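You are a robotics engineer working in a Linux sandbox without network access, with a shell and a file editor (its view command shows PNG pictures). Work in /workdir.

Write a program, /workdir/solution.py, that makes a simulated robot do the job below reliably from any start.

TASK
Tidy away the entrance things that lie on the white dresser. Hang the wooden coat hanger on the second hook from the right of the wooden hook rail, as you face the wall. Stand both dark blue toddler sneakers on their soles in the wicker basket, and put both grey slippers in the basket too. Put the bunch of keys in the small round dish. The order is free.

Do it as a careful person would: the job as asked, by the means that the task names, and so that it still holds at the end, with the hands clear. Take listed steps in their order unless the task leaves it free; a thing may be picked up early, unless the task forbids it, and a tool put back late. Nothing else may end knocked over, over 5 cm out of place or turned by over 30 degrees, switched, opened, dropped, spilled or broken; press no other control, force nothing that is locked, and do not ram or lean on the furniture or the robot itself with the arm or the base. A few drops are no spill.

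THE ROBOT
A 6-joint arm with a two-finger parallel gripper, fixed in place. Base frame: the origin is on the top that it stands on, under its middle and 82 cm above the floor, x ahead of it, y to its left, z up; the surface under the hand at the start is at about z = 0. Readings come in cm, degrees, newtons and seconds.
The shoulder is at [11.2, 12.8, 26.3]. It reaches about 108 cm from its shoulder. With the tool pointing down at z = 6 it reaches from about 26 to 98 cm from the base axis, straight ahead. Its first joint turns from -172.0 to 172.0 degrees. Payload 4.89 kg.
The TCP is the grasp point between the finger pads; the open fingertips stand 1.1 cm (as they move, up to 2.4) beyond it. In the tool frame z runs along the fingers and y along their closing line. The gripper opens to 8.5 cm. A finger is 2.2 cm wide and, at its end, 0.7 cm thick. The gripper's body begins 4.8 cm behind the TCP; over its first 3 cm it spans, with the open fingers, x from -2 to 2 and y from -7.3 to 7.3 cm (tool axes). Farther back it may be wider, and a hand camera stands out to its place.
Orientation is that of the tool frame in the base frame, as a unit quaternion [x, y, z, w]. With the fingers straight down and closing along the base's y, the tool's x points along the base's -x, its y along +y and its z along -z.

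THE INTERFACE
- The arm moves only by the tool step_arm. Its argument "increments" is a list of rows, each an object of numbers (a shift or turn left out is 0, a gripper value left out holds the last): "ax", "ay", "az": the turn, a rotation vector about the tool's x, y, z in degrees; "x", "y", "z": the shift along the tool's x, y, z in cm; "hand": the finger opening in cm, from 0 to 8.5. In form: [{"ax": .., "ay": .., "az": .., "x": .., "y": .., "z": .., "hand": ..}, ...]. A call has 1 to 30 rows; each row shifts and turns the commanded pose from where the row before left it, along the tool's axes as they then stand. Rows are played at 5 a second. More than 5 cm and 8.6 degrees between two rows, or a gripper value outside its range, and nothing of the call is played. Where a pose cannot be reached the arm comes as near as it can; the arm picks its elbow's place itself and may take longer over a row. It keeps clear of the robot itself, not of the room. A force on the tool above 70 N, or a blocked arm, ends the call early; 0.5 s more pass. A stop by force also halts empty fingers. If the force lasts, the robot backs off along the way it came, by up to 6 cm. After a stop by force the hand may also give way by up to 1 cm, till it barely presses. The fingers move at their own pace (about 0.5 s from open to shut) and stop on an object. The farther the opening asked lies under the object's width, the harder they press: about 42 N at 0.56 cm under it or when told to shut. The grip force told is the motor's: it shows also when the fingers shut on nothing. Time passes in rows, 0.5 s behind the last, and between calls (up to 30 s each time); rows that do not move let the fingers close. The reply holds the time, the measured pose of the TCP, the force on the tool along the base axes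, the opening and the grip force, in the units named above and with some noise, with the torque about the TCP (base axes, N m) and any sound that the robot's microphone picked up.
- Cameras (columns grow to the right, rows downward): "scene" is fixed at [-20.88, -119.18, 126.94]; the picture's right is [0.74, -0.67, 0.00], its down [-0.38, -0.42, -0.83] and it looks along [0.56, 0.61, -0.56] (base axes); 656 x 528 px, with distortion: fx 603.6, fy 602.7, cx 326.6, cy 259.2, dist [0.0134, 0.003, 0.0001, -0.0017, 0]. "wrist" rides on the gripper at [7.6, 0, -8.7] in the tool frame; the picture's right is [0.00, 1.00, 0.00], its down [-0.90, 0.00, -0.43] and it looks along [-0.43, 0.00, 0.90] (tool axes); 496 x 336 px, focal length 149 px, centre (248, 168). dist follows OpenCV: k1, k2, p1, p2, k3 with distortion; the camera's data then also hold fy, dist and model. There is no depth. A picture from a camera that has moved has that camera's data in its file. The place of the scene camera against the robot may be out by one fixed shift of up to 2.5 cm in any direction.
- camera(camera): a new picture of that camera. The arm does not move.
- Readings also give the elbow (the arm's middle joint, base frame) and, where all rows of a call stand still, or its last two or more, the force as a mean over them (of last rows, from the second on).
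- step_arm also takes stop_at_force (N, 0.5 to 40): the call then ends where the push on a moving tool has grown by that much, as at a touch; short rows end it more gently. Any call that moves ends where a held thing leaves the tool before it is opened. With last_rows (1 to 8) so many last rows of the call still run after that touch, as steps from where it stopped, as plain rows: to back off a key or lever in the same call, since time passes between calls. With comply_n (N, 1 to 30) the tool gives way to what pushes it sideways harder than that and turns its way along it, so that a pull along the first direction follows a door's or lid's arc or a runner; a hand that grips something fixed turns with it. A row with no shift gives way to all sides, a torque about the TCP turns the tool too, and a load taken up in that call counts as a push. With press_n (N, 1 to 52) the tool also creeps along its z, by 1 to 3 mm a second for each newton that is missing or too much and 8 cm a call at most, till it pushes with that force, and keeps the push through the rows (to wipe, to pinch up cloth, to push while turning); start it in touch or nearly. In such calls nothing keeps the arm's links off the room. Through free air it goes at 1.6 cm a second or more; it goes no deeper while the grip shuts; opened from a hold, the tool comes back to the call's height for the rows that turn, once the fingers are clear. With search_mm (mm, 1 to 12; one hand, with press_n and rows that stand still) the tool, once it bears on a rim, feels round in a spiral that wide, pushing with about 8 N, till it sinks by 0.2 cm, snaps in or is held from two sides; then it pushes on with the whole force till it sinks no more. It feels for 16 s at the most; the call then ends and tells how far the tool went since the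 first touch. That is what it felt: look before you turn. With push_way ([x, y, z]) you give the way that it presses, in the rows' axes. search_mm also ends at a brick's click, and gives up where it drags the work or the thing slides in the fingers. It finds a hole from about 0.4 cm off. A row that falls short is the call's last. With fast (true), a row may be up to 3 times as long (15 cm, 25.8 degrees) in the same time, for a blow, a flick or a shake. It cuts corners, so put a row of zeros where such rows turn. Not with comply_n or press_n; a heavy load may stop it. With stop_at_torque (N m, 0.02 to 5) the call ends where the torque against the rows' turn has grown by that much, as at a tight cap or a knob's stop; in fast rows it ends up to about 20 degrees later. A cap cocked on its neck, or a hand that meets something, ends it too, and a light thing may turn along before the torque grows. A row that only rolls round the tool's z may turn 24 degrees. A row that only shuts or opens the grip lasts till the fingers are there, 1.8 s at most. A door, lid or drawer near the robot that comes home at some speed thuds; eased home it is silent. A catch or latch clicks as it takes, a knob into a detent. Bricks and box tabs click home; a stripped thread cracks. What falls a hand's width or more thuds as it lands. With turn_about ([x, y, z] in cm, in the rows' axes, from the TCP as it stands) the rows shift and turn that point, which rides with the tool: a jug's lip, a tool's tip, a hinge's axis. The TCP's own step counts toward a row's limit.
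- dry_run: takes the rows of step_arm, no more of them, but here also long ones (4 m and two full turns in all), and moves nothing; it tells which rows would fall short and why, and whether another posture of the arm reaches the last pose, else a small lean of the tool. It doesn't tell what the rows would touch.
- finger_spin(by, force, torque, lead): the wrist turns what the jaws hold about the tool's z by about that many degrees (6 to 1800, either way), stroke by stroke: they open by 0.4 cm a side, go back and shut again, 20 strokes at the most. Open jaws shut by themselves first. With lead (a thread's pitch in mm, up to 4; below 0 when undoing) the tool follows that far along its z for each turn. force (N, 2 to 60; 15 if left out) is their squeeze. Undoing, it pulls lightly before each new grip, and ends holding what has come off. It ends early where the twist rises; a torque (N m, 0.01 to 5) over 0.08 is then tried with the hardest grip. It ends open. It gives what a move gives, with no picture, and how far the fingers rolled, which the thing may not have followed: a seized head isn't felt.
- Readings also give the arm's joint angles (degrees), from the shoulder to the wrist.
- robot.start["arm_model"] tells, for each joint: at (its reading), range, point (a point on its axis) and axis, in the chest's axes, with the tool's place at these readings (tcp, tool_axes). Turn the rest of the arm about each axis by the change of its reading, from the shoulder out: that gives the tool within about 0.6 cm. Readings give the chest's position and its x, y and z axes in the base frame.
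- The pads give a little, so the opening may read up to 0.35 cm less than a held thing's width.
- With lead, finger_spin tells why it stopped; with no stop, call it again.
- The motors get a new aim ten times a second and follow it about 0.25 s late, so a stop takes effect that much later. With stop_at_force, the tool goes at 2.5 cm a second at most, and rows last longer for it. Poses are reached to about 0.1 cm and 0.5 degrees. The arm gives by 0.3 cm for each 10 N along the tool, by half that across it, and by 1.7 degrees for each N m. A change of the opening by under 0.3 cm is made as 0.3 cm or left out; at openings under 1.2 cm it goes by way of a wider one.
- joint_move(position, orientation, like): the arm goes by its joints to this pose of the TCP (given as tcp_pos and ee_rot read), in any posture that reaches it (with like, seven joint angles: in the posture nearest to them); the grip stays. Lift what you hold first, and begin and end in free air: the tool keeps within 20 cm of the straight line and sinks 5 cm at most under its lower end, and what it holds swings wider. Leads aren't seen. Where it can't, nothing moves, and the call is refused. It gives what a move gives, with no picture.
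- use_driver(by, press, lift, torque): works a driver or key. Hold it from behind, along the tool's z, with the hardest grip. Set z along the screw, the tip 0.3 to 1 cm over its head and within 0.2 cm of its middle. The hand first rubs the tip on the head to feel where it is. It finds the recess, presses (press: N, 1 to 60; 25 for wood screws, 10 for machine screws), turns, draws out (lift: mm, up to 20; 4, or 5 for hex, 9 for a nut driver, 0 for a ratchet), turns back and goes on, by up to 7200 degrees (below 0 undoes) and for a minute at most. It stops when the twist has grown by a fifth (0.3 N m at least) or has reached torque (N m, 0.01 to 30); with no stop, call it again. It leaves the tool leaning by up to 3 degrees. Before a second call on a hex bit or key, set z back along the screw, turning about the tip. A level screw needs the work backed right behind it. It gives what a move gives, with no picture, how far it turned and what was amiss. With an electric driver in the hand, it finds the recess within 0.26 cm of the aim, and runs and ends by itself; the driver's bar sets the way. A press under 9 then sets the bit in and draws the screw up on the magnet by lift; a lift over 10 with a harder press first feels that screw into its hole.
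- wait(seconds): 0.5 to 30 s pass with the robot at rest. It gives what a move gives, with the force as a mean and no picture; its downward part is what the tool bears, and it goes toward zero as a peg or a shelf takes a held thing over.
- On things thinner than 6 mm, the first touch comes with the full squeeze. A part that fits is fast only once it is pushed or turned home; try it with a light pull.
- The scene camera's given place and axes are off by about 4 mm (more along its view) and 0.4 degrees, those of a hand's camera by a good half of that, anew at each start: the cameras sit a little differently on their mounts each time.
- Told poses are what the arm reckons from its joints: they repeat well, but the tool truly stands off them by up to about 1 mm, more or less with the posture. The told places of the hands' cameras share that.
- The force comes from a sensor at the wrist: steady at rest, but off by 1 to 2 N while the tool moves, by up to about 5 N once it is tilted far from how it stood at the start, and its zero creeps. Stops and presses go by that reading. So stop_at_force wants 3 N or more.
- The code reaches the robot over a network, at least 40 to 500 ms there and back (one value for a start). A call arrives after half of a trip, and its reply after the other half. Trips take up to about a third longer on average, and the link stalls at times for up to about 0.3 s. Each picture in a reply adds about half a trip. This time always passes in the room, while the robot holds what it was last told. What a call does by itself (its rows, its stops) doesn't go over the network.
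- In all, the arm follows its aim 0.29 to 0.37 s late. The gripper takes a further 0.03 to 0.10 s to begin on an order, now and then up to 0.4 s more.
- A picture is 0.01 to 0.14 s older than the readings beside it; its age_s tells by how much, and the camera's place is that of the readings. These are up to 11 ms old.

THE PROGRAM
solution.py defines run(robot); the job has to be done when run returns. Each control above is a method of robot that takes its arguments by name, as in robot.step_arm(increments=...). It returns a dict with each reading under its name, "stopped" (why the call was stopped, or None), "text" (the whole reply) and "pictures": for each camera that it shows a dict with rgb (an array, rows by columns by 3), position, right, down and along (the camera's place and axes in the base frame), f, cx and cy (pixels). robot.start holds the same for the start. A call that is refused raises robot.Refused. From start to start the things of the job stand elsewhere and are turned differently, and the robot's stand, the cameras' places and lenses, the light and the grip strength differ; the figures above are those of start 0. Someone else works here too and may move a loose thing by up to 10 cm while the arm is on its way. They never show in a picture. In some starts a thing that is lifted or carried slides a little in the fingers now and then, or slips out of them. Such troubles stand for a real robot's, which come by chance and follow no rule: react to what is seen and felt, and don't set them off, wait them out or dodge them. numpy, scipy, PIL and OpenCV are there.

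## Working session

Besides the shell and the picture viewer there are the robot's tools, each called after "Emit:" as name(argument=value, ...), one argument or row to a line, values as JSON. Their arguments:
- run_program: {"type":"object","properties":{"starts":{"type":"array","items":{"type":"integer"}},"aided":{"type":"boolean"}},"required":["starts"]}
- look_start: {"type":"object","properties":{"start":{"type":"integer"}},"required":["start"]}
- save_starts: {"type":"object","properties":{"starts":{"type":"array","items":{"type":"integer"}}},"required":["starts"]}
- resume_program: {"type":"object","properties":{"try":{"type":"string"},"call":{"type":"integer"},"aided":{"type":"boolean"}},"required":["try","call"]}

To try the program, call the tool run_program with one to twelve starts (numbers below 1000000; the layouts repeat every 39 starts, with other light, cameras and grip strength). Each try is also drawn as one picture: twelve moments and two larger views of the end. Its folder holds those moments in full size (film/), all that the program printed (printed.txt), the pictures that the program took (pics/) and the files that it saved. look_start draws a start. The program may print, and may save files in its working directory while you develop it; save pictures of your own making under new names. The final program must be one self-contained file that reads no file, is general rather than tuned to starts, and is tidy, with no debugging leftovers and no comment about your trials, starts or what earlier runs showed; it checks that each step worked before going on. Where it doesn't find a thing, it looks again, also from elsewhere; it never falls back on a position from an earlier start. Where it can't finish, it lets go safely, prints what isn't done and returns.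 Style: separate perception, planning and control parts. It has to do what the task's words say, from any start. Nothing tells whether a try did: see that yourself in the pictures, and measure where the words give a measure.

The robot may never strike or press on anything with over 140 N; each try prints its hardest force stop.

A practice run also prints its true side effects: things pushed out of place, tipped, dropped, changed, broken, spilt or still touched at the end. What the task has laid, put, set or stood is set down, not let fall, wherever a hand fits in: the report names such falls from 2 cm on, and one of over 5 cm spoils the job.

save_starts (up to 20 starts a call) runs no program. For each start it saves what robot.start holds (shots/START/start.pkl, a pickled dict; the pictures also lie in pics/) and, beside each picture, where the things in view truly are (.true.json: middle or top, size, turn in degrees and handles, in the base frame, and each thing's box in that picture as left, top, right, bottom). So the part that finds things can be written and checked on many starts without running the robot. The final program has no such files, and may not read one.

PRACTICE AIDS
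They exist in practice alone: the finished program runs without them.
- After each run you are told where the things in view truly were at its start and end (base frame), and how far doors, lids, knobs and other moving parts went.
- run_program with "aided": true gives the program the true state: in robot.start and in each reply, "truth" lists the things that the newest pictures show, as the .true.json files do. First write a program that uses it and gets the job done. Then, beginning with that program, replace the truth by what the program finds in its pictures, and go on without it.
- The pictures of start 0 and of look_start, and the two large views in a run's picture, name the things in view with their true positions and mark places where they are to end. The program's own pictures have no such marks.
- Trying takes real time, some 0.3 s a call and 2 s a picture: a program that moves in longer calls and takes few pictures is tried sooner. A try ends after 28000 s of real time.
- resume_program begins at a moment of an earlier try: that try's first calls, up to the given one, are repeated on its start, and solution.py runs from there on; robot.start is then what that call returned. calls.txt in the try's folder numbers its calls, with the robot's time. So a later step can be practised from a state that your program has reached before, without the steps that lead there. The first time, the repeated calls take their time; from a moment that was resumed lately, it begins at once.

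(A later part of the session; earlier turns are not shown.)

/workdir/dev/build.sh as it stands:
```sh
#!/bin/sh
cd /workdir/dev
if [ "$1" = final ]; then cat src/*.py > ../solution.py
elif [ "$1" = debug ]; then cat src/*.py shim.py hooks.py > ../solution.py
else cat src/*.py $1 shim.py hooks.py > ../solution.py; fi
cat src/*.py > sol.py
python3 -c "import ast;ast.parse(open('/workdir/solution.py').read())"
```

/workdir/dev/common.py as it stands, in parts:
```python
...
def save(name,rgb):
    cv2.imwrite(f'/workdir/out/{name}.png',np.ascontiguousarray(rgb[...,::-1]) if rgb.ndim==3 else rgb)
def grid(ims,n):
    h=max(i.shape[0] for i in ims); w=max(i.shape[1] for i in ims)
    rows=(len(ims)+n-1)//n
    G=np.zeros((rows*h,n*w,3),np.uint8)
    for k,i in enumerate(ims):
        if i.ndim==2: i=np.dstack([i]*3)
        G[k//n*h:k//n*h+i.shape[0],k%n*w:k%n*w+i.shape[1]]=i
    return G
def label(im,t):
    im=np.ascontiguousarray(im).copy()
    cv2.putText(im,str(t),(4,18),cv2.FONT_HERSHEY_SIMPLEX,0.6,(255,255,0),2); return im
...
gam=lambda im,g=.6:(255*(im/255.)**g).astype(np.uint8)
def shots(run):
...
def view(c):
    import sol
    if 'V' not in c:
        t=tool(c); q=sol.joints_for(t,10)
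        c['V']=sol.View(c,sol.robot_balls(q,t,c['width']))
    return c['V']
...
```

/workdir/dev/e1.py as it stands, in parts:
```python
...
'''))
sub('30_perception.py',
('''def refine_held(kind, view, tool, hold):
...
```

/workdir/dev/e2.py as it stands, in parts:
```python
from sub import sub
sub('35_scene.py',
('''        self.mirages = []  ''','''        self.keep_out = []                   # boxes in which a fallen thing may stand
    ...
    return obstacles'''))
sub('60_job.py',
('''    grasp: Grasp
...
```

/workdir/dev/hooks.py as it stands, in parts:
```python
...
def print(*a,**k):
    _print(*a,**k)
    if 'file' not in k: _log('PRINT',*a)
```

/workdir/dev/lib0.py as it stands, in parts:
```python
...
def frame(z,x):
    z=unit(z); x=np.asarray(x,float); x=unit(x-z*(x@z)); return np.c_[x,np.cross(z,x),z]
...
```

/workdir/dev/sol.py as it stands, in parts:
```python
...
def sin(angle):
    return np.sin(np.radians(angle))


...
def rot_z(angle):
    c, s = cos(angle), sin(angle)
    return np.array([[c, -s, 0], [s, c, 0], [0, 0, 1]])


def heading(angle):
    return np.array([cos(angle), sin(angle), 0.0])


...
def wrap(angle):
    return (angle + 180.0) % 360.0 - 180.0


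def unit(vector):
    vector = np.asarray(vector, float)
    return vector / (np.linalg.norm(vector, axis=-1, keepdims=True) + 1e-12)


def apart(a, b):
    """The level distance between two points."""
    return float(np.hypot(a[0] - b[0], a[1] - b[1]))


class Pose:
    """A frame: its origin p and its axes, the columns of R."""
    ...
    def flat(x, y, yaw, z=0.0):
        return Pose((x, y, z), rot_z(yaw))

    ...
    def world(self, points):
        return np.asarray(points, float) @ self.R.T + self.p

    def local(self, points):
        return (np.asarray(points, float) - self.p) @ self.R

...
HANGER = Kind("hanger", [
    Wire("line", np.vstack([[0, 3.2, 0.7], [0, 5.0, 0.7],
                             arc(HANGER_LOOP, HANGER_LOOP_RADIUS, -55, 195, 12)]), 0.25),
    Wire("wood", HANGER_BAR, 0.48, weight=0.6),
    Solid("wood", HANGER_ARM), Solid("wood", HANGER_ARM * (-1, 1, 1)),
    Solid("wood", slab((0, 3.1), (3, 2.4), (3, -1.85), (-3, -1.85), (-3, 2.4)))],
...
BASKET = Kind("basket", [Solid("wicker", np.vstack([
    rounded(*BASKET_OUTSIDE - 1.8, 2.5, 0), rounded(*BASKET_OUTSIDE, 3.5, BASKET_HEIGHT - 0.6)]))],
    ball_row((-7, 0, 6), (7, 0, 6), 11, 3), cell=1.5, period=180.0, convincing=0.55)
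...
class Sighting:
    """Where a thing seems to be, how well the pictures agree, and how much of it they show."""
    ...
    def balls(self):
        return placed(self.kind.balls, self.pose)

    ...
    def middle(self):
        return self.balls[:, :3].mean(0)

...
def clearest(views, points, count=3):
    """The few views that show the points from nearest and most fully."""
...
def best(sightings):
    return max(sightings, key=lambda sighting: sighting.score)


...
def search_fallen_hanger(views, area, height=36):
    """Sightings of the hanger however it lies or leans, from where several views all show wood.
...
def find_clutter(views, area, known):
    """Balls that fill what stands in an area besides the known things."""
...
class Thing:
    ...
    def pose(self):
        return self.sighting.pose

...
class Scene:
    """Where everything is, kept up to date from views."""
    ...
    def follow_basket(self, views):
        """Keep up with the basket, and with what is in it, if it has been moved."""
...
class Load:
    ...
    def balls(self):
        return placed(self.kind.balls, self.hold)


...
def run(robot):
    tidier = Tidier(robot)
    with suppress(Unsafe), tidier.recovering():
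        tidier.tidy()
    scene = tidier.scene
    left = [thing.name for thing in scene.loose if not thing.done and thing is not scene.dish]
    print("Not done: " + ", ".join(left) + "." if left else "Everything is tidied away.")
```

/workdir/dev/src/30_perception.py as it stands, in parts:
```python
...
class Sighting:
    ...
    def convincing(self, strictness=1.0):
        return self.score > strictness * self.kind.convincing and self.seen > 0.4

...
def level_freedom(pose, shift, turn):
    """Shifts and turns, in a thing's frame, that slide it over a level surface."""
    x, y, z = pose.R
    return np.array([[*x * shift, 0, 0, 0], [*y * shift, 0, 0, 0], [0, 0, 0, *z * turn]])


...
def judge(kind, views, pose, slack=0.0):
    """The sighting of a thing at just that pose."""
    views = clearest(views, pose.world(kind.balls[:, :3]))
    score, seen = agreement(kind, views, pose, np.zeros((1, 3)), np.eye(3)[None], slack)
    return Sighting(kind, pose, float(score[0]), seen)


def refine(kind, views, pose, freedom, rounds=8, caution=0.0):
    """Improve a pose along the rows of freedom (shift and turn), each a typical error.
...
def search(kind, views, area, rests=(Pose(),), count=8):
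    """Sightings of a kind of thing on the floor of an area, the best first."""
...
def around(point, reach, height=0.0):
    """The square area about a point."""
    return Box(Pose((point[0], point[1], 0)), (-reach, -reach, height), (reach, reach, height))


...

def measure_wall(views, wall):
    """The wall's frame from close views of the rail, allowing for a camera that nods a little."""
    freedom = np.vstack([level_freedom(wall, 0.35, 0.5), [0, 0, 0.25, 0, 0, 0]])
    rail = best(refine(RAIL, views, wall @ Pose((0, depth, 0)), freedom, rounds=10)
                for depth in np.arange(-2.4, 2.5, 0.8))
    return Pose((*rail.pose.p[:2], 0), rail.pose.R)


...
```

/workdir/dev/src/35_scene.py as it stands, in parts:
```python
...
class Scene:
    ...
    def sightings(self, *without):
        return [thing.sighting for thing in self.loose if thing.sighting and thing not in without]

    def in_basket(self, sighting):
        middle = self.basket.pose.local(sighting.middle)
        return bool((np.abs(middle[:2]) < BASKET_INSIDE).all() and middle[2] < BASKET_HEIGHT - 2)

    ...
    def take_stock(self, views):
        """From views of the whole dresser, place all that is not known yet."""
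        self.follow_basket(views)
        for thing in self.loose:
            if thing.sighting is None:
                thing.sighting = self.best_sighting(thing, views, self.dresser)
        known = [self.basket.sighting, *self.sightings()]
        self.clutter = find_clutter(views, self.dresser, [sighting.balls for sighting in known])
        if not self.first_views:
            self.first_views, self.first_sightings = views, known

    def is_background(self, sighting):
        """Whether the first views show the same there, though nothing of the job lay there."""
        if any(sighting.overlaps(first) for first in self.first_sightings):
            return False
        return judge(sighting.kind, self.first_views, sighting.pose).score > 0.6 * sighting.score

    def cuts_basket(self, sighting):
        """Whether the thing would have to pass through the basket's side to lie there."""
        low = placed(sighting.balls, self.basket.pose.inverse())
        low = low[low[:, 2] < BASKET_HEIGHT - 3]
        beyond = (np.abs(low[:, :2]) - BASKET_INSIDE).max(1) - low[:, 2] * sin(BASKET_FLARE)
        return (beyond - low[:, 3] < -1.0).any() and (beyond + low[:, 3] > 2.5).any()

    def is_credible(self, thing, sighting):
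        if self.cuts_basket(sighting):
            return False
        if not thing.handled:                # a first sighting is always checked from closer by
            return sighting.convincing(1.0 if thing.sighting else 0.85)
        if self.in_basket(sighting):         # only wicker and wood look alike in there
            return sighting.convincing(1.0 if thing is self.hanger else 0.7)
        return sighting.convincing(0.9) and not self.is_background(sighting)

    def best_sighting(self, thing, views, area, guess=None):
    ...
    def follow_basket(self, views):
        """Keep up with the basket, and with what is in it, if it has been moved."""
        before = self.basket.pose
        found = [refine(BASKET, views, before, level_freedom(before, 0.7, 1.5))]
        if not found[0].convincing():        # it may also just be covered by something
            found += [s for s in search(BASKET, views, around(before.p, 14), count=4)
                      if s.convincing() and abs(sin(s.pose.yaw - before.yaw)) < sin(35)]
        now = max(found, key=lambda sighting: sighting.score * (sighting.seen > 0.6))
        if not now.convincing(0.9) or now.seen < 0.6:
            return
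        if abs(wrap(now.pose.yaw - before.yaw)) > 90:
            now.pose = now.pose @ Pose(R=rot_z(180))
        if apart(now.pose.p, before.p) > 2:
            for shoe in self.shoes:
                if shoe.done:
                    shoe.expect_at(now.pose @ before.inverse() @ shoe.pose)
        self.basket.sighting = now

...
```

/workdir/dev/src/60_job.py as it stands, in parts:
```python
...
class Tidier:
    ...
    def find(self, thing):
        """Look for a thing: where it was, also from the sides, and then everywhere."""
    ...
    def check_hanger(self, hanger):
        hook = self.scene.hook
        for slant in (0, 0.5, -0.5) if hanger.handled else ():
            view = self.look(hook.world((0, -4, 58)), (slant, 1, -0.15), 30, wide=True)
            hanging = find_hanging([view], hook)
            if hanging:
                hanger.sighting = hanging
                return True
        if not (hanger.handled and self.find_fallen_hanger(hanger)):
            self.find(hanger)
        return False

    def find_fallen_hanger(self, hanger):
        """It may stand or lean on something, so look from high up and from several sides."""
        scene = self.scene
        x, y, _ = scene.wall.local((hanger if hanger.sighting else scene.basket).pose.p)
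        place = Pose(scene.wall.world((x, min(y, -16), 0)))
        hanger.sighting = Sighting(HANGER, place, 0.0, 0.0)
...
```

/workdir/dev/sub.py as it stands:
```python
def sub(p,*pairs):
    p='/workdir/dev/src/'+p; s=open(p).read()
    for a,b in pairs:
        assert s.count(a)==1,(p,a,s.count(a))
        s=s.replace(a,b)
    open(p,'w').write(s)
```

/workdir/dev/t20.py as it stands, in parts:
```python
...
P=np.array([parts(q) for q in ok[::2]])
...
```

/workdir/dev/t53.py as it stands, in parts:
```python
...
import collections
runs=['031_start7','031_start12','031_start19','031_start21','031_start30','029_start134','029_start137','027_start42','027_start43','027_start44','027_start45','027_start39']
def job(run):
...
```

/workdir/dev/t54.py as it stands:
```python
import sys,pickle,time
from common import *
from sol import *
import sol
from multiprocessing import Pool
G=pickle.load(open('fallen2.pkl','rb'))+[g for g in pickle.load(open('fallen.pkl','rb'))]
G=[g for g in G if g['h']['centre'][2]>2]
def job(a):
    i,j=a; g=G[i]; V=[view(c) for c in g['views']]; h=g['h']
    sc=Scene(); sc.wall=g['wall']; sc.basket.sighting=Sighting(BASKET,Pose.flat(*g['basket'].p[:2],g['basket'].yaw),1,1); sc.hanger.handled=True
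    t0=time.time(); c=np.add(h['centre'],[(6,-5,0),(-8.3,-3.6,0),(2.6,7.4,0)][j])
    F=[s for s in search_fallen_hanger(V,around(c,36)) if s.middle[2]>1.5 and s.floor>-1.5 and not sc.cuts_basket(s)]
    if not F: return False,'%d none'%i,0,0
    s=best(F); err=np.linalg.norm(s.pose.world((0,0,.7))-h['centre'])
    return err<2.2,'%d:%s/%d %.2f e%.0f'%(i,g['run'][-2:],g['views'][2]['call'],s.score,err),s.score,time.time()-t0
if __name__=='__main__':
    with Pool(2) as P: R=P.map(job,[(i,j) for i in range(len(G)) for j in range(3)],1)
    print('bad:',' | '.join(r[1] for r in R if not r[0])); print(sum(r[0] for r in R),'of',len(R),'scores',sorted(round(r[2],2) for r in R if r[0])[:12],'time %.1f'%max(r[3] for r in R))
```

```bash
cd /workdir/dev; cat common.py; echo ------; cat t56.py; echo ------; cat t55.py
```

```text
import pickle, json, numpy as np, cv2
def load(s):
    d=pickle.load(open(f'/workdir/shots/{s}/start.pkl','rb'))
    t=json.load(open(f'/workdir/shots/{s}/pics/000_scene.true.json'))['things']
    return d,{x['name']:x for x in t}
def save(name,rgb):
    cv2.imwrite(f'/workdir/out/{name}.png',np.ascontiguousarray(rgb[...,::-1]) if rgb.ndim==3 else rgb)
def grid(ims,n):
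    h=max(i.shape[0] for i in ims); w=max(i.shape[1] for i in ims)
    rows=(len(ims)+n-1)//n
    G=np.zeros((rows*h,n*w,3),np.uint8)
    for k,i in enumerate(ims):
        if i.ndim==2: i=np.dstack([i]*3)
        G[k//n*h:k//n*h+i.shape[0],k%n*w:k%n*w+i.shape[1]]=i
    return G
def label(im,t):
    im=np.ascontiguousarray(im).copy()
    cv2.putText(im,str(t),(4,18),cv2.FONT_HERSHEY_SIMPLEX,0.6,(255,255,0),2); return im
def proj(c,P):
    P=np.asarray(P,float)-c['position']; z=P@c['along']; x=P@c['right']/z; y=P@c['down']/z
    if 'dist' in c:
        k1,k2,p1,p2,k3=c['dist']; r=x*x+y*y; g=1+k1*r+k2*r*r+k3*r**3
        x,y=x*g+2*p1*x*y+p2*(r+2*x*x),y*g+p1*(r+2*y*y)+2*p2*x*y
    return np.stack([c['cx']+c['f']*x,c['cy']+c.get('fy',c['f'])*y],-1),z
def ray(c,u,v):
    d=np.array(c['along'])+np.array(c['right'])*(u-c['cx'])/c['f']+np.array(c['down'])*(v-c['cy'])/c['f']; return d/np.linalg.norm(d)
def tri(obs):
    A=np.zeros((3,3)); b=np.zeros(3)
    for c,u,v in obs:
        d=ray(c,u,v); M=np.eye(3)-np.outer(d,d); A+=M; b+=M@c['position']
    p=np.linalg.solve(A,b); return p,[round(float(np.linalg.norm(np.cross(p-c['position'],ray(c,u,v)))),2) for c,u,v in obs]
def ortho(c,o,a,b,ar,br,res,ticks=None):
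    A,B=np.meshgrid(np.arange(ar[0],ar[1],res),np.arange(br[1],br[0],-res))
    uv,z=proj(c,o+A[...,None]*a+B[...,None]*b); uv[z<=0]=-99
    im=cv2.remap(c['rgb'],(uv[...,0]-.5).astype(np.float32),(uv[...,1]-.5).astype(np.float32),cv2.INTER_CUBIC)
    if ticks:
        ov=im.copy()
        for t in np.arange(np.ceil(ar[0]/ticks)*ticks,ar[1],ticks):
            x=int(round((t-ar[0])/res)); cv2.line(ov,(x,0),(x,im.shape[0]),(0,255,255),1); cv2.putText(im,'%g'%t,(x+2,12),0,.4,(255,255,0),1)
        for t in np.arange(np.ceil(br[0]/ticks)*ticks,br[1],ticks):
            y=int(round((br[1]-t)/res)); cv2.line(ov,(0,y),(im.shape[1],y),(0,255,255),1); cv2.putText(im,'%g'%t,(2,y-2),0,.4,(255,255,0),1)
        im=cv2.addWeighted(im,.8,ov,.2,0)
    return im
import glob
def pics(run,cam='wrist'):
    out=[]
    for f in sorted(glob.glob(f'/workdir/runs/{run}/pics/*_{cam}.json')):
        c={k:(np.array(v) if isinstance(v,list) else v) for k,v in json.load(open(f)).items()}
        c['rgb']=cv2.imread(f[:-5]+'.png')[...,::-1].copy(); c['file']=f; out.append(c)
    return out
gam=lambda im,g=.6:(255*(im/255.)**g).astype(np.uint8)
def shots(run):
    S=pickle.load(open(f'/workdir/runs/{run}/shots.pkl','rb'))
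    for c in S:
        if c['rgb'].ndim!=3: c['rgb']=cv2.imdecode(c['rgb'],1)
        c['T']={x['name']:x for x in c['truth'] or []}
    import sol
    cam=lambda c: sol.Pose(c['position'],np.c_[c['right'],c['down'],c['along']])
    W=[c for c in S if c['cam']=='wrist']; rel=cam(W[0]).inverse()@tool(W[0])
    for c in W:
        if c['tcp'] is None:
            t=cam(c)@rel; c['tcp']=t.p; c['quat']=sol.Rotation.from_matrix(t.R).as_quat(); g=c['tag']
            c['width']=(7.2 if ('kids' in g or 'todd' in g) and g.split()[1] in('hover','low','down') else 4.2 if g.split()[1] in('shut','lift','over','set','done') else 8.5)
    return S
RUNS=['007_start0','007_start1','007_start3','008_start2','008_start7','008_start17','008_start19','008_start26','008_start34']
def tp(T,n):
    import sol
    x=T[n]; p=x.get('centre',x.get('top'))
    if n=='fourth hook rail hook': return sol.Pose.flat(p[0],p[1],x['yaw'])@sol.Pose((-13.93,5.5,0))
    return sol.Pose.flat(p[0],p[1],x['yaw'],x['foot_top_z'][0] if 'foot_top_z' in x else 0)
def tool(c):
    import sol
    return sol.Pose(c['tcp'],sol.Rotation.from_quat(c['quat']).as_matrix())
def view(c):
    import sol
    if 'V' not in c:
        t=tool(c); q=sol.joints_for(t,10)
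        c['V']=sol.View(c,sol.robot_balls(q,t,c['width']))
    return c['V']
def overlay(c,items,k=4,pad=14,box=None,g=.8):
    import sol
    V=view(c); pts=[]
    for kind,pose,col in items:
        for p in sol.probes_of(kind,V,pose):
            if p.outward is not None: pts+=[(uv,col) for uv in V.project(pose.world(p.points[p.weights>0]))]
    a=np.array([p for p,_ in pts])
    if box is None: lo=np.clip(a.min(0)-pad,0,(480,320)).astype(int); hi=np.clip(a.max(0)+pad,lo+10,(496,336)).astype(int)
    else: lo,hi=np.array(box[:2]),np.array(box[2:])
    if k>20: k=k/max(hi-lo)
    im=gam(c['rgb'],g).copy(); im[V.free==0,0]=np.maximum(im[V.free==0,0],70)
    im=cv2.resize(im[lo[1]:hi[1],lo[0]:hi[0]],None,fx=k,fy=k,interpolation=cv2.INTER_CUBIC)
    for p,col in pts: cv2.circle(im,tuple(((p+.5-lo)*k*16).astype(int).tolist()),22,col,-1,cv2.LINE_AA,4)
    return im
------
from t54 import *
def parts(sc,s):
    low=placed(s.balls,sc.basket.pose.inverse()); out=[]
    for top in (10,9,8):
        l=low[low[:,2]<top]
        if not len(l): out.append('-'); continue
        b=(np.abs(l[:,:2])-BASKET_INSIDE).max(1)-l[:,2]*sin(BASKET_FLARE)
        out.append('%.1f/%.1f'%((b-l[:,3]).min(),(b+l[:,3]).max()))
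    return ' '.join(out)
def job(i):
    g=G[i]; V=[view(c) for c in g['views']]; h=g['h']
    sc=Scene(); sc.wall=g['wall']; sc.basket.sighting=Sighting(BASKET,Pose.flat(*g['basket'].p[:2],g['basket'].yaw),1,1)
    F=[s for s in search_fallen_hanger(V,around(np.add(h['centre'],(6,-5,0)),36)) if s.middle[2]>1.5 and s.floor>-1.5]
    ok=[s for s in F if np.linalg.norm(s.pose.world((0,0,.7))-h['centre'])<2.2]; no=[s for s in F if np.linalg.norm(s.pose.world((0,0,.7))-h['centre'])>4]
    f=lambda s:'%.2f cut%d %s'%(s.score,sc.cuts_basket(s),parts(sc,s))
    return '%d %s true %s | false %s'%(i,g['run'][-2:],ok and f(best(ok)),no and f(best(no)))
with Pool(2) as P: print('\n'.join(P.map(job,range(len(G)),1)))
------
from t54 import *
ims=[]
for i in map(int,sys.argv[1:]):
    g=G[i]; V=[view(c) for c in g['views']]; h=g['h']
    sc=Scene(); sc.wall=g['wall']; sc.basket.sighting=Sighting(BASKET,Pose.flat(*g['basket'].p[:2],g['basket'].yaw),1,1); sc.hanger.handled=True
    sc.is_background=lambda s:False
    sc.hanger.sighting=Sighting(HANGER,Pose((h['centre'][0]+6,h['centre'][1]-5,0)),1,1)
    ok=sc.follow(sc.hanger,V,reach=36); s=sc.hanger.sighting; print(i,s.pose.world((0,0,.7)).round(1),s.pose.yaw,s.pose.tilt,h['centre'],h['yaw'],h['tilt'],[ 'wooden hanger' in c['T'] for c in g['views']])
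    ims+=[overlay(c,[(HANGER,s.pose,(0,255,0))],k=400,pad=40,g=.65) for c in g['views']]
save('a',grid(ims,4))
```

```bash
cd /workdir/dev; cat t54.py; nproc; cat > t57.py <<'E'
# basket search after a move: pretend the basket was believed elsewhere
from common import *; from sol import *; import sol,sys
from multiprocessing import Pool
def job(run):
    S=[c for c in shots(run) if c['cam']=='wrist']; out=[]; rng=np.random.default_rng(1)
    L=[c for c in S if 'look_into_basket' in c['tag'] and 'hat basket' in c['T']]
    for c in L[:4]+L[-1:]:
        b=c['T']['hat basket']; true=Pose.flat(*b['centre'][:2],b['yaw'])
        for k in range(3):
            sc=Scene(); d=rng.uniform(4,10)*heading(rng.uniform(0,360))
            sc.basket.sighting=Sighting(BASKET,Pose(true.p+d,true.R@rot_z(rng.uniform(-20,20))),1,1)
            sc.follow_basket([view(c)]); e=apart(sc.basket.pose.p,true.p)
            out.append('%.1f/%.0f'%(e,wrap(sc.basket.pose.yaw-true.yaw)))
    return run+' '+' '.join(out)
with Pool(2) as P: print('\n'.join(P.map(job,['032_start12','032_start30','032_start7','032_start25','031_start18','031_start19'],1)))
E
sh build.sh debug; python3 t57.py
```

```text
import sys,pickle,time
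from common import *
from sol import *
import sol
from multiprocessing import Pool
G=pickle.load(open('fallen2.pkl','rb'))+[g for g in pickle.load(open('fallen.pkl','rb'))]
G=[g for g in G if g['h']['centre'][2]>2]
def job(a):
    i,j=a; g=G[i]; V=[view(c) for c in g['views']]; h=g['h']
    sc=Scene(); sc.wall=g['wall']; sc.basket.sighting=Sighting(BASKET,Pose.flat(*g['basket'].p[:2],g['basket'].yaw),1,1); sc.hanger.handled=True
    t0=time.time(); c=np.add(h['centre'],[(6,-5,0),(-8.3,-3.6,0),(2.6,7.4,0)][j])
    F=[s for s in search_fallen_hanger(V,around(c,36)) if s.middle[2]>1.5 and s.floor>-1.5 and not sc.cuts_basket(s)]
    if not F: return False,'%d none'%i,0,0
    s=best(F); err=np.linalg.norm(s.pose.world((0,0,.7))-h['centre'])
    return err<2.2,'%d:%s/%d %.2f e%.0f'%(i,g['run'][-2:],g['views'][2]['call'],s.score,err),s.score,time.time()-t0
if __name__=='__main__':
    with Pool(2) as P: R=P.map(job,[(i,j) for i in range(len(G)) for j in range(3)],1)
    print('bad:',' | '.join(r[1] for r in R if not r[0])); print(sum(r[0] for r in R),'of',len(R),'scores',sorted(round(r[2],2) for r in R if r[0])[:12],'time %.1f'%max(r[3] for r in R))
2
032_start12 7.1/-14 0.1/0 9.0/2 4.2/2 6.0/-8 6.7/-4 5.2/10 5.7/19 9.8/2 5.7/19 7.1/5 8.7/17 4.2/-2 4.4/14 7.6/14
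032_start30 7.1/-14 9.7/-3 0.6/0 0.6/0 6.0/-8 6.7/-4 0.6/1 0.5/0 9.8/2 0.5/0 7.1/5 0.5/0 4.2/-2 4.4/14 7.6/14
032_start7 7.1/-14 9.7/-3 0.2/1 4.2/2 6.0/-8 0.3/0 5.2/10 5.7/19 9.8/2 5.7/19 7.1/5 8.7/17 4.2/-2 4.4/14 7.6/14
032_start25 7.1/-14 0.2/1 9.0/2 4.2/2 6.0/-8 6.7/-4 5.2/10 5.7/19 9.8/2 5.7/19 7.1/5 0.1/1 4.2/-2 4.4/14 7.6/14
031_start18 7.1/-14 9.7/-3 0.6/0 0.6/1 0.5/0 6.7/-4 5.2/10 5.7/19 9.8/2 0.5/0 0.5/0 8.7/17 4.2/-2 4.4/14 0.5/0
031_start19 7.1/-14 0.2/0 9.0/2 4.2/2 6.0/-8 6.7/-4 5.2/10 5.7/19 9.8/2 5.7/19 7.1/5 8.7/17 4.2/-2 4.4/14 7.6/14
```

```bash
cd /workdir/dev; python3 - <<'E'
from sub import sub
sub('30_perception.py',
('''def measure_wall(views, wall):''','''def find_moved_basket(views, before):
    """The best sighting of the basket, which may have been shifted and turned a little."""
    starts = [before @ Pose.flat(x, y, turn) for x, y, turn in itertools.product(
        range(-10, 11, 4), range(-10, 11, 4), (-24, -12, 0, 12, 24))]
    starts.sort(key=lambda pose: -judge(BASKET, views, pose, slack=1.5).score)
    rough = [refine(BASKET, views, pose, level_freedom(pose, 2, 6), 5) for pose in starts[:6]]
    return [refine(BASKET, views, s.pose, level_freedom(s.pose, 0.7, 1.5)) for s in rough]


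def measure_wall(views, wall):'''))
sub('35_scene.py',
("""        if not found[0].convincing():        # it may also just be covered by something
            found += [s for s in search(BASKET, views, around(before.p, 14), count=4)
                      if s.convincing() and abs(sin(s.pose.yaw - before.yaw)) < sin(35)]
""","""        if not found[0].convincing():
            found += find_moved_basket(views, before)
"""),
("""        if abs(wrap(now.pose.yaw - before.yaw)) > 90:
            now.pose = now.pose @ Pose(R=rot_z(180))
""",""))
E
sh build.sh debug; time python3 t57.py
```

```text
032_start12 0.2/-0 0.2/-0 0.2/-0 0.4/0 0.4/0 0.2/0 0.5/0 0.5/0 0.5/0 5.7/19 7.1/5 0.5/0 4.2/-2 4.4/14 7.6/14
032_start30 0.6/0 0.6/0 0.6/0 0.6/0 0.6/0 0.6/0 0.6/0 0.6/0 0.6/0 0.6/-0 0.6/-0 0.6/-0 0.6/-0 0.6/-0 0.6/-0
032_start7 0.2/0 9.7/-3 0.2/0 0.2/0 0.2/0 0.2/0 0.2/0 0.2/0 0.2/0 0.3/0 0.3/0 0.3/0 0.2/0 0.2/0 0.2/0
032_start25 0.1/0 0.1/0 0.1/0 0.0/0 0.0/0 0.0/0 0.0/0 0.0/1 0.0/0 5.7/19 7.1/5 0.1/1 0.1/1 0.1/1 0.1/1
031_start18 0.6/0 0.6/0 0.6/0 0.6/1 0.6/0 0.6/0 0.6/0 0.6/0 0.6/0 0.5/0 0.5/0 0.5/0 0.5/0 0.5/0 0.5/0
031_start19 0.3/0 0.3/0 0.3/0 0.3/0 0.3/0 0.3/0 5.2/10 0.3/0 0.3/0 0.2/0 0.2/0 0.2/0 4.2/-2 0.3/1 0.3/1
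real	0m13.673s
user	0m26.217s
sys	0m0.219s
```

```bash
cd /workdir/dev; cat > t58.py <<'E'
from common import *; from sol import *; import sol,sys
from multiprocessing import Pool
def job(run):
    S=[c for c in shots(run) if c['cam']=='wrist']; out=[]; rng=np.random.default_rng(1)
    L=[[c] for c in S if 'look_into_basket' in c['tag'] and 'hat basket' in c['T']]
    L=L[:4]+L[-1:]
    F=[c for c in S if 'look<find_fallen' in c['tag']]; L+=[F[i:i+4] for i in range(0,len(F)-3,4)][:5]
    for cs in L:
        b=next(c['T']['hat basket'] for c in cs if 'hat basket' in c['T']); true=Pose.flat(*b['centre'][:2],b['yaw'])
        for k in range(3):
            d=rng.uniform(0,10)*heading(rng.uniform(0,360)); before=Pose(true.p+d,true.R@rot_z(rng.uniform(-20,20))); V=[view(c) for c in cs]
            found=[refine(BASKET,V,before,level_freedom(before,.7,1.5))]+find_moved_basket(V,before)
            now=max(found,key=lambda s:s.score*(s.seen>0.6))
            out.append((apart(now.pose.p,true.p),abs(wrap(now.pose.yaw-true.yaw)),now.score,now.seen,len(cs)))
    return out
with Pool(2) as P: R=np.vstack(P.map(job,['032_start12','032_start30','032_start7','032_start25','031_start18','031_start19','031_start12','031_start21'],1))
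ok=(R[:,0]<1.2)&(R[:,1]<4); print(ok.sum(),len(R)); print('true scores',np.sort(R[ok,2])[:25].round(2),'seen',np.sort(R[ok,3])[:6].round(2)); print(R[~ok].round(2))
E
time python3 t58.py
```

```text
Traceback (most recent call last):
  File "/workdir/dev/t58.py", line 16, in <module>
    with Pool(2) as P: R=np.vstack(P.map(job,['032_start12','032_start30','032_start7','032_start25','031_start18','031_start19','031_start12','031_start21'],1))
                         ~~~~~~~~~^^^^^^^^^^^^^^^^^^^^^^^^^^^^^^^^^^^^^^^^^^^^^^^^^^^^^^^^^^^^^^^^^^^^^^^^^^^^^^^^^^^^^^^^^^^^^^^^^^^^^^^^^^^^^^^^^^^^^^^^^^^^^^^
ValueError: all the input array dimensions except for the concatenation axis must match exactly, but along dimension 1, the array at index 0 has size 5 and the array at index 1 has size 1

real	1m4.010s
user	1m54.579s
sys	0m0.926s
```

```bash
cd /workdir/dev; sed -i 's/R=np.vstack(P.map(job,\(.*\),1))$/R=np.array([r for rs in P.map(job,\1,1) for r in rs])/' t58.py; tail -3 t58.py | cut -c1-100; time python3 t58.py
```

```text
    return out
with Pool(2) as P: R=np.array([r for rs in P.map(job,['032_start12','032_start30','032_start7','032_
ok=(R[:,0]<1.2)&(R[:,1]<4); print(ok.sum(),len(R)); print('true scores',np.sort(R[ok,2])[:25].round(Traceback (most recent call last):
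  File "/workdir/dev/t58.py", line 16, in <module>
    with Pool(2) as P: R=np.array([r for rs in P.map(job,['032_start12','032_start30','032_start7','032_start25','031_start18','031_start19','031_start12','031_start21'],1) for r in rs])
                                                                                                                                                                                      ^^
TypeError: 'NoneType' object is not iterable

real	1m5.716s
user	1m58.004s
sys	0m0.828s
```

```bash
cd /workdir/dev; cat t58.py | cut -c1-260; free -m | head -2; df -h /workdir | tail -1; grep -n "find_moved_basket" src/*.py
```

```text
from common import *; from sol import *; import sol,sys
from multiprocessing import Pool
def job(run):
    S=[c for c in shots(run) if c['cam']=='wrist']; out=[]; rng=np.random.default_rng(1)
    L=[[c] for c in S if 'look_into_basket' in c['tag'] and 'hat basket' in c['T']]
    L=L[:4]+L[-1:]
    F=[c for c in S if 'look<find_fallen' in c['tag']]; L+=[F[i:i+4] for i in range(0,len(F)-3,4)][:5]
    for cs in L:
        b=next(c['T']['hat basket'] for c in cs if 'hat basket' in c['T']); true=Pose.flat(*b['centre'][:2],b['yaw'])
        for k in range(3):
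            d=rng.uniform(0,10)*heading(rng.uniform(0,360)); before=Pose(true.p+d,true.R@rot_z(rng.uniform(-20,20))); V=[view(c) for c in cs]
            found=[refine(BASKET,V,before,level_freedom(before,.7,1.5))]+find_moved_basket(V,before)
            now=max(found,key=lambda s:s.score*(s.seen>0.6))
            out.append((apart(now.pose.p,true.p),abs(wrap(now.pose.yaw-true.yaw)),now.score,now.seen,len(cs)))
    return out
with Pool(2) as P: R=np.array([r for rs in P.map(job,['032_start12','032_start30','032_start7','032_start25','031_start18','031_start19','031_start12','031_start21'],1) for r in rs])
ok=(R[:,0]<1.2)&(R[:,1]<4); print(ok.sum(),len(R)); print('true scores',np.sort(R[ok,2])[:25].round(2),'seen',np.sort(R[ok,3])[:6].round(2)); print(R[~ok].round(2))
               total        used        free      shared  buff/cache   available
Mem:            3984         269        3793          13          91        3715
/dev/vda        252G  6.8G   75G   9% /
src/30_perception.py:488:def find_moved_basket(views, before):
src/35_scene.py:155:            found += find_moved_basket(views, before)
```

```bash
cd /workdir/dev; python3 - <<'E'
s=open('t58.py').read()
s=s.replace("    for cs in L:\n","    for cs in L:\n        if not any('hat basket' in c['T'] for c in cs): continue\n")
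open('t58.py','w').write(s)
E
time python3 t58.py
```

```text
226 231
true scores [0.46 0.46 0.46 0.5  0.5  0.5  0.5  0.5  0.5  0.5  0.5  0.5  0.5  0.5
 0.5  0.5  0.5  0.5  0.51 0.51 0.51 0.51 0.51 0.51 0.52] seen [0.77 0.78 0.78 0.78 0.78 0.78]
[[ 4.17 17.06  0.4   0.68  1.  ]
 [10.87  3.96  0.39  0.43  1.  ]
 [ 3.11  0.42  0.48  0.7   1.  ]
 [ 2.79  2.74  0.42  0.71  1.  ]
 [ 5.38  0.65  0.39  0.77  1.  ]]
real	0m54.801s
user	1m45.270s
sys	0m0.975s
```

```bash
cd /workdir/dev; python3 - <<'E'
from sub import sub
sub('35_scene.py',("if not now.convincing(0.9) or now.seen < 0.6:","if not now.convincing(0.8) or now.seen < 0.6:"))
E
sh build.sh debug; cat > t59.py <<'E'
from common import *; from sol import *; import sol,sys
from multiprocessing import Pool
GR=replace(HANGER,pieces=[replace(p,colour='grain') if p.colour=='wood' else p for p in HANGER.pieces])
def job(run):
    S=[c for c in shots(run) if c['cam']=='wrist']; out=[]
    first=[view(c) for c in S if 'look<survey<tidy' in c['tag']]
    F=[c for c in S if 'look<find_fallen' in c['tag']]; L=[F[i:i+4] for i in range(0,len(F)-3,4)][:7]
    F=[c for c in S if 'look<survey<find<check_hanger' in c['tag']]; L+=[F[i:i+6] for i in range(0,len(F)-5,6)][:2]
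    for cs in L:
        H=[c['T']['wooden hanger'] for c in cs if 'wooden hanger' in c['T']]
        B=[c['T']['hat basket'] for c in cs if 'hat basket' in c['T']]
        if not H or not B: continue
        h=H[0]; V=[view(c) for c in cs]; sc=Scene(); sc.basket.sighting=Sighting(BASKET,Pose.flat(*B[0]['centre'][:2],B[0]['yaw']),1,1)
        R=[s for s in search_fallen_hanger(V,around(np.add(h['centre'],(6,-5,0)),36)) if s.middle[2]>1.5 and s.floor>-1.5 and not sc.cuts_basket(s)]
        d=lambda s:np.linalg.norm(s.pose.world((0,0,.7))-h['centre'])
        ok=[s for s in R if d(s)<2.2]; no=[s for s in R if d(s)>4 and s.score>0.33]
        f=lambda s:'%.2f bg %.2f grain %.2f e%.0f'%(s.score,judge(HANGER,first,s.pose).score/s.score,judge(GR,V,s.pose).score,d(s))
        out.append('%s %d n%d z%.0f true %s | false %s'%(run[2:].replace('_start','/'),cs[0]['call'],len(cs),h['centre'][2],ok and f(best(ok)),no and f(best(no))))
    return '\n'.join(out)
with Pool(2) as P: print('\n'.join(P.map(job,['032_start12','032_start30','032_start7','032_start25','031_start18','031_start19','031_start12','031_start21','031_start30','031_start7'],1)))
E
time python3 t59.py
```

```text
2/12 124 n4 z11 true [] | false 0.46 bg 0.04 grain 0.42 e7
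2/12 155 n4 z11 true 0.57 bg 0.08 grain 0.50 e1 | false []
2/12 195 n4 z12 true 0.56 bg 0.04 grain 0.50 e1 | false 0.45 bg -0.01 grain 0.43 e16
2/12 209 n4 z12 true 0.55 bg 0.05 grain 0.51 e1 | false []
2/12 247 n4 z12 true 0.53 bg 0.07 grain 0.45 e1 | false []
2/30 159 n4 z8 true 0.57 bg 0.14 grain 0.49 e0 | false 0.52 bg 0.17 grain 0.44 e8
2/30 196 n4 z8 true 0.56 bg 0.16 grain 0.49 e0 | false 0.50 bg 0.18 grain 0.42 e8
2/30 210 n4 z8 true 0.56 bg 0.16 grain 0.49 e1 | false 0.51 bg 0.18 grain 0.44 e9
2/30 247 n4 z8 true 0.57 bg 0.15 grain 0.49 e1 | false 0.49 bg 0.18 grain 0.40 e9
2/30 276 n4 z8 true 0.57 bg 0.15 grain 0.51 e0 | false 0.51 bg 0.17 grain 0.44 e9
2/30 312 n4 z8 true 0.57 bg 0.16 grain 0.50 e0 | false []
2/30 415 n6 z7 true [] | false []
2/30 488 n6 z7 true [] | false []
2/7 118 n4 z1 true [] | false []
2/7 161 n4 z5 true 0.52 bg 0.11 grain 0.49 e1 | false 0.40 bg 0.21 grain 0.21 e9
2/7 199 n4 z1 true 0.53 bg 0.00 grain 0.44 e1 | false []
2/7 213 n4 z1 true [] | false []
2/7 257 n4 z12 true 0.62 bg 0.17 grain 0.61 e0 | false []
2/25 126 n4 z1 true [] | false []
2/25 164 n4 z10 true 0.56 bg 0.11 grain 0.54 e1 | false []
2/25 200 n4 z10 true 0.54 bg 0.11 grain 0.51 e0 | false []
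2/25 214 n4 z10 true 0.55 bg 0.10 grain 0.51 e1 | false 0.46 bg 0.12 grain 0.41 e5
2/25 257 n4 z9 true 0.52 bg 0.11 grain 0.49 e0 | false []
1/18 122 n4 z12 true 0.55 bg 0.20 grain 0.54 e0 | false []
1/18 161 n4 z10 true 0.59 bg 0.17 grain 0.57 e1 | false 0.45 bg 0.35 grain 0.41 e10
1/18 203 n4 z12 true 0.59 bg 0.18 grain 0.57 e0 | false []
1/18 217 n4 z12 true 0.57 bg 0.19 grain 0.55 e1 | false []
1/19 131 n4 z1 true [] | false []
1/19 171 n4 z7 true 0.57 bg 0.04 grain 0.55 e0 | false 0.45 bg 0.07 grain 0.43 e4
1/19 219 n4 z17 true 0.52 bg 0.08 grain 0.50 e2 | false []
1/19 233 n4 z17 true 0.60 bg 0.07 grain 0.58 e0 | false []
1/19 266 n4 z17 true 0.57 bg 0.09 grain 0.55 e0 | false []
1/19 304 n4 z12 true 0.60 bg 0.09 grain 0.57 e1 | false 0.53 bg 0.11 grain 0.51 e5
1/12 124 n4 z9 true 0.53 bg 0.06 grain 0.51 e1 | false []
1/12 159 n4 z9 true 0.52 bg 0.05 grain 0.51 e1 | false 0.39 bg 0.12 grain 0.34 e9
1/12 193 n4 z9 true 0.52 bg 0.06 grain 0.49 e0 | false []
1/12 231 n4 z9 true 0.50 bg 0.06 grain 0.45 e0 | false 0.38 bg 0.14 grain 0.30 e9
1/12 272 n4 z9 true 0.51 bg 0.06 grain 0.48 e1 | false []
1/12 327 n4 z9 true 0.50 bg 0.06 grain 0.46 e0 | false []
1/12 201 n6 z9 true 0.58 bg 0.04 grain 0.50 e0 | false []
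1/12 213 n6 z9 true 0.54 bg 0.05 grain 0.51 e1 | false 0.41 bg 0.10 grain 0.30 e6
1/21 128 n4 z12 true 0.50 bg 0.09 grain 0.46 e1 | false []
1/21 166 n4 z1 true [] | false []
1/21 205 n4 z7 true 0.46 bg 0.09 grain 0.42 e1 | false 0.45 bg 0.16 grain 0.41 e12
1/21 219 n4 z7 true 0.50 bg 0.08 grain 0.46 e1 | false []
1/30 124 n4 z12 true [] | false 0.61 bg 0.02 grain 0.57 e19
1/30 147 n4 z12 true 0.46 bg 0.06 grain 0.41 e1 | false 0.39 bg 0.09 grain 0.37 e16
1/30 185 n4 z8 true 0.58 bg 0.05 grain 0.52 e2 | false []
1/30 199 n4 z8 true 0.55 bg 0.06 grain 0.47 e2 | false []
1/30 276 n4 z12 true 0.46 bg 0.10 grain 0.42 e0 | false []
1/7 133 n4 z1 true [] | false []
1/7 154 n4 z1 true 0.59 bg 0.60 grain 0.58 e1 | false 0.47 bg 0.62 grain 0.46 e6
1/7 176 n4 z1 true [] | false 0.48 bg 0.62 grain 0.47 e6
1/7 190 n4 z1 true 0.59 bg 0.60 grain 0.58 e1 | false []
1/7 212 n4 z1 true [] | false []
1/7 234 n4 z1 true [] | false 0.47 bg 0.61 grain 0.46 e6
1/7 256 n4 z1 true 0.57 bg 0.70 grain 0.52 e1 | false []
real	1m50.197s
user	3m25.456s
sys	0m2.144s
```

```bash
cd /workdir/dev; python3 - <<'E'
from common import *
S=[c for c in shots('032_start30') if c['cam']=='wrist' and 406<=c['call']<=425]
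print([(c['call'],c['T'].get('wooden hanger',{}).get('centre')) for c in S])
save('a',grid([label(gam(c['rgb'],.75),c['call']) for c in S[:6]],3))
E
```

```text
[(407, [78.2, 50.4, 6.8]), (409, [78.2, 50.4, 6.8]), (411, [78.2, 50.4, 6.8]), (413, [78.2, 50.4, 6.8]), (415, [78.2, 50.4, 6.8]), (417, [78.2, 50.4, 6.8]), (419, [78.2, 50.4, 6.8]), (421, [78.2, 50.4, 6.8]), (423, [78.2, 50.4, 6.8]), (425, [78.2, 50.4, 6.8])]
```

View /workdir/out/a.png

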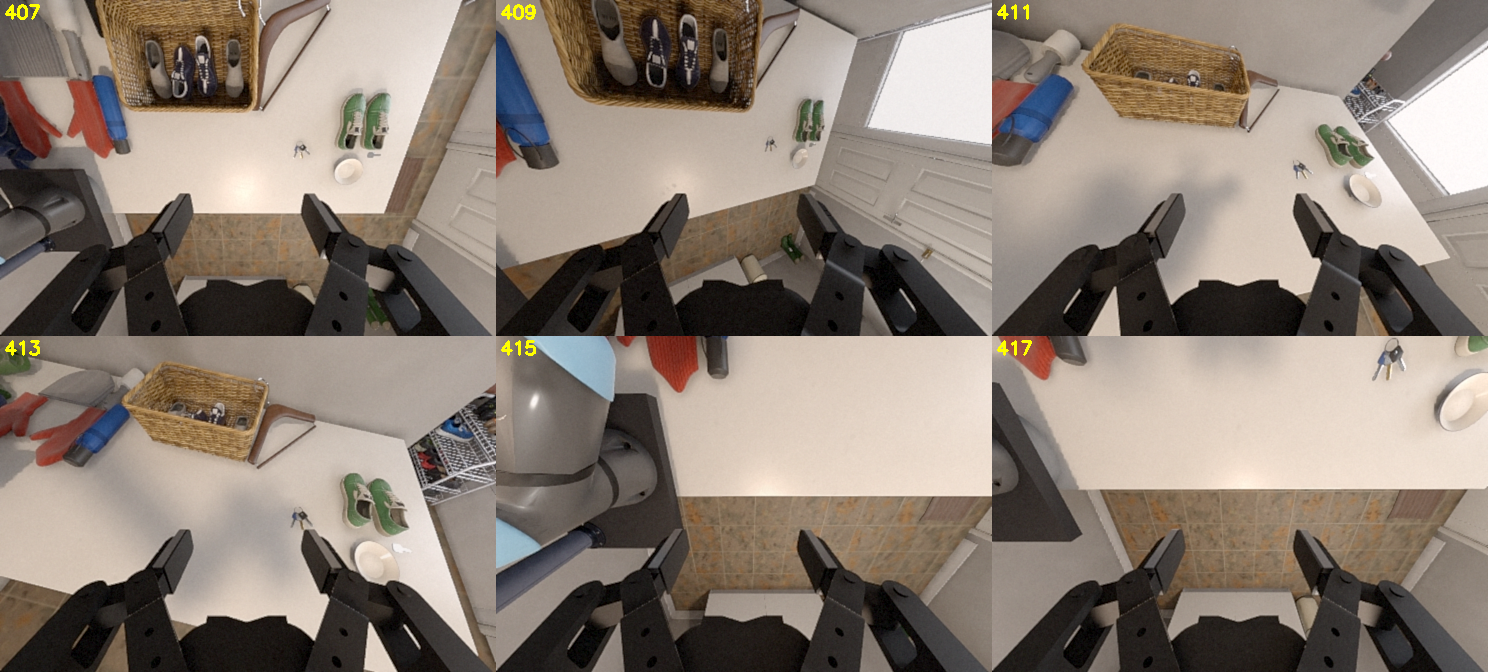

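```bash
cd /workdir/dev; python3 - <<'E'
from sub import sub
sub('35_scene.py',
("""        known = [self.basket.sighting, *self.sightings()]
        self.clutter = find_clutter(views, self.dresser, [sighting.balls for sighting in known])
        if not self.first_views:
            self.first_views, self.first_sightings = views, known
""","""        known = [self.basket.sighting, *self.sightings()]
        self.clutter = find_clutter(views, self.dresser, [sighting.balls for sighting in known])
        if not self.first_views:
            self.first_views, self.first_sightings = views, self.sightings()
"""),
("""        if self.in_basket(sighting):         # only wicker and wood look alike in there
            return sighting.convincing(1.0 if thing is self.hanger else 0.7)
        return sighting.convincing(0.9) and not self.is_background(sighting)
""","""        if self.in_basket(sighting) and thing is not self.hanger:    # only wood is like wicker
            return sighting.convincing(0.7)
        return sighting.convincing(0.9) and not self.is_background(sighting)
"""))
sub('60_job.py',
("""        if not (hanger.handled and self.find_fallen_hanger(hanger)):
            self.find(hanger)
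        return False

    def find_fallen_hanger(self, hanger):
        \"\"\"It may stand or lean on something, so look from high up and from several sides.\"\"\"
        scene = self.scene
        x, y, _ = scene.wall.local((hanger if hanger.sighting else scene.basket).pose.p)
        place""","""        places = [thing.pose.p for thing in (hanger, self.scene.basket) if thing.sighting]
        if not (hanger.handled and any(self.find_fallen_hanger(hanger, p) for p in places)):
            self.find(hanger)
        return False

    def find_fallen_hanger(self, hanger, near):
        \"\"\"It may stand or lean on something, so look from high up and from several sides.\"\"\"
        scene = self.scene
        x, y, _ = scene.wall.local(near)
        place"""))
E
sh build.sh debug; cat > t60.py <<'E'
from common import *; from sol import *
S=[c for c in shots('032_start30') if c['cam']=='wrist']
first=[view(c) for c in S if 'look<survey<tidy' in c['tag']]
V=[view(c) for c in S if 415<=c['call']<=425]
sc=Scene(); sc.wall=Pose.flat(50,64.9,0)
for s in search_fallen_hanger(V,sc.dresser): print('%.2f bg %.2f'%(s.score,judge(HANGER,first,s.pose).score/s.score),s.pose.p.round(0),end=' | ')
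E
python3 t60.py
```

```text
0.45 bg 0.24 [61. 34. 11.] | 0.44 bg 0.26 [60. 35. 10.] | 0.40 bg 0.18 [51. 36. 15.] | 0.37 bg 0.24 [50. 34. 14.] | 0.40 bg 0.17 [52. 34.  8.] | 0.40 bg 0.19 [53. 35.  8.] | 0.42 bg 0.35 [57. 36. 10.] | 0.42 bg 0.34 [57. 34. 10.] | 0.40 bg 0.25 [63. 34.  8.] | 0.37 bg 0.22 [62. 35.  8.] | 
```

```bash
cd /workdir/dev; cat > t61.py <<'E'
from common import *; from sol import *; import sol,sys
from multiprocessing import Pool
def face(V,s): return max(abs(unit(v.frame.p-s.middle)@s.pose.R[:,2]) for v in clearest(V,s.balls[:,:3]))
def job(run):
    S=[c for c in shots(run) if c['cam']=='wrist']; out=[]
    F=[c for c in S if 'look<find_fallen' in c['tag']]; L=[F[i:i+4] for i in range(0,len(F)-3,4)][:9]
    F=[c for c in S if 'look<survey<find<check_hanger' in c['tag']]; L+=[F[i:i+6] for i in range(0,len(F)-5,6)][:2]
    for cs in L:
        H=[c['T']['wooden hanger'] for c in cs if 'wooden hanger' in c['T']]
        B=[c['T']['hat basket'] for c in S if 'hat basket' in c['T'] and c['call']<=cs[-1]['call']]
        if not H or not B: continue
        h=H[0]; V=[view(c) for c in cs]; sc=Scene(); sc.basket.sighting=Sighting(BASKET,Pose.flat(*B[-1]['centre'][:2],B[-1]['yaw']),1,1)
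        R=[s for s in search_fallen_hanger(V,around(np.add(h['centre'],(-6,-5,0)),40)) if s.middle[2]>1.5 and s.floor>-1.5 and not sc.cuts_basket(s)]
        d=lambda s:np.linalg.norm(s.pose.world((0,0,.7))-h['centre'])
        ok=[s for s in R if d(s)<2.2]; no=[s for s in R if d(s)>4 and s.score>0.36]
        f=lambda s:'%.2f f%.2f e%.0f'%(s.score,face(V,s),d(s))
        if ok or no: out.append('%s %d n%d %s | %s'%(run[2:].replace('_start','/'),cs[0]['call'],len(cs),ok and f(best(ok)),no and f(best(no))))
    return ' ;; '.join(out)
with Pool(2) as P: print('\n'.join(P.map(job,['032_start12','032_start30','032_start25','031_start18','031_start19','031_start21','031_start30'],1)))
E
time python3 t61.py
```

```text
2/12 124 n4 [] | 0.50 f0.16 e15 ;; 2/12 155 n4 0.57 f0.99 e1 | [] ;; 2/12 195 n4 [] | 0.44 f0.44 e16 ;; 2/12 209 n4 0.55 f0.96 e1 | [] ;; 2/12 247 n4 0.52 f0.88 e0 | [] ;; 2/12 286 n4 0.49 f0.96 e2 | []
2/30 123 n4 0.50 f0.60 e1 | 0.41 f0.65 e5 ;; 2/30 159 n4 0.57 f0.71 e1 | 0.52 f0.73 e8 ;; 2/30 196 n4 0.56 f0.70 e0 | 0.50 f0.74 e8 ;; 2/30 210 n4 0.56 f0.72 e0 | 0.51 f0.74 e8 ;; 2/30 247 n4 0.57 f0.71 e1 | 0.51 f0.75 e8 ;; 2/30 276 n4 0.57 f0.74 e0 | 0.50 f0.75 e7 ;; 2/30 312 n4 0.57 f0.84 e0 | 0.49 f0.79 e4 ;; 2/30 326 n4 0.57 f0.84 e0 | 0.51 f0.80 e4 ;; 2/30 415 n6 [] | 0.42 f0.16 e24 ;; 2/30 488 n6 [] | 0.39 f0.16 e24
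2/25 164 n4 0.56 f0.63 e1 | 0.41 f0.50 e12 ;; 2/25 200 n4 0.53 f0.76 e1 | 0.46 f0.58 e5 ;; 2/25 214 n4 0.54 f0.80 e1 | 0.47 f0.56 e4 ;; 2/25 257 n4 0.52 f0.82 e0 | []
1/18 122 n4 0.55 f0.98 e0 | [] ;; 1/18 161 n4 0.59 f0.69 e1 | 0.45 f0.61 e10 ;; 1/18 203 n4 0.59 f0.86 e0 | [] ;; 1/18 217 n4 0.62 f0.90 e0 | []
1/19 171 n4 0.57 f0.99 e0 | 0.45 f0.98 e4 ;; 1/19 219 n4 0.60 f0.97 e0 | [] ;; 1/19 233 n4 0.60 f0.98 e0 | [] ;; 1/19 266 n4 0.58 f0.98 e0 | [] ;; 1/19 304 n4 0.60 f0.96 e1 | 0.53 f0.50 e5
1/21 128 n4 0.50 f0.88 e1 | [] ;; 1/21 205 n4 0.46 f0.86 e1 | 0.43 f0.30 e13 ;; 1/21 219 n4 0.50 f0.92 e1 | []
1/30 124 n4 [] | 0.60 f0.43 e17 ;; 1/30 147 n4 0.46 f0.73 e1 | 0.38 f0.37 e17 ;; 1/30 185 n4 0.58 f1.00 e2 | [] ;; 1/30 199 n4 0.57 f0.99 e2 | [] ;; 1/30 276 n4 0.46 f0.96 e1 | []
real	1m19.768s
user	2m22.612s
sys	0m2.122s
```

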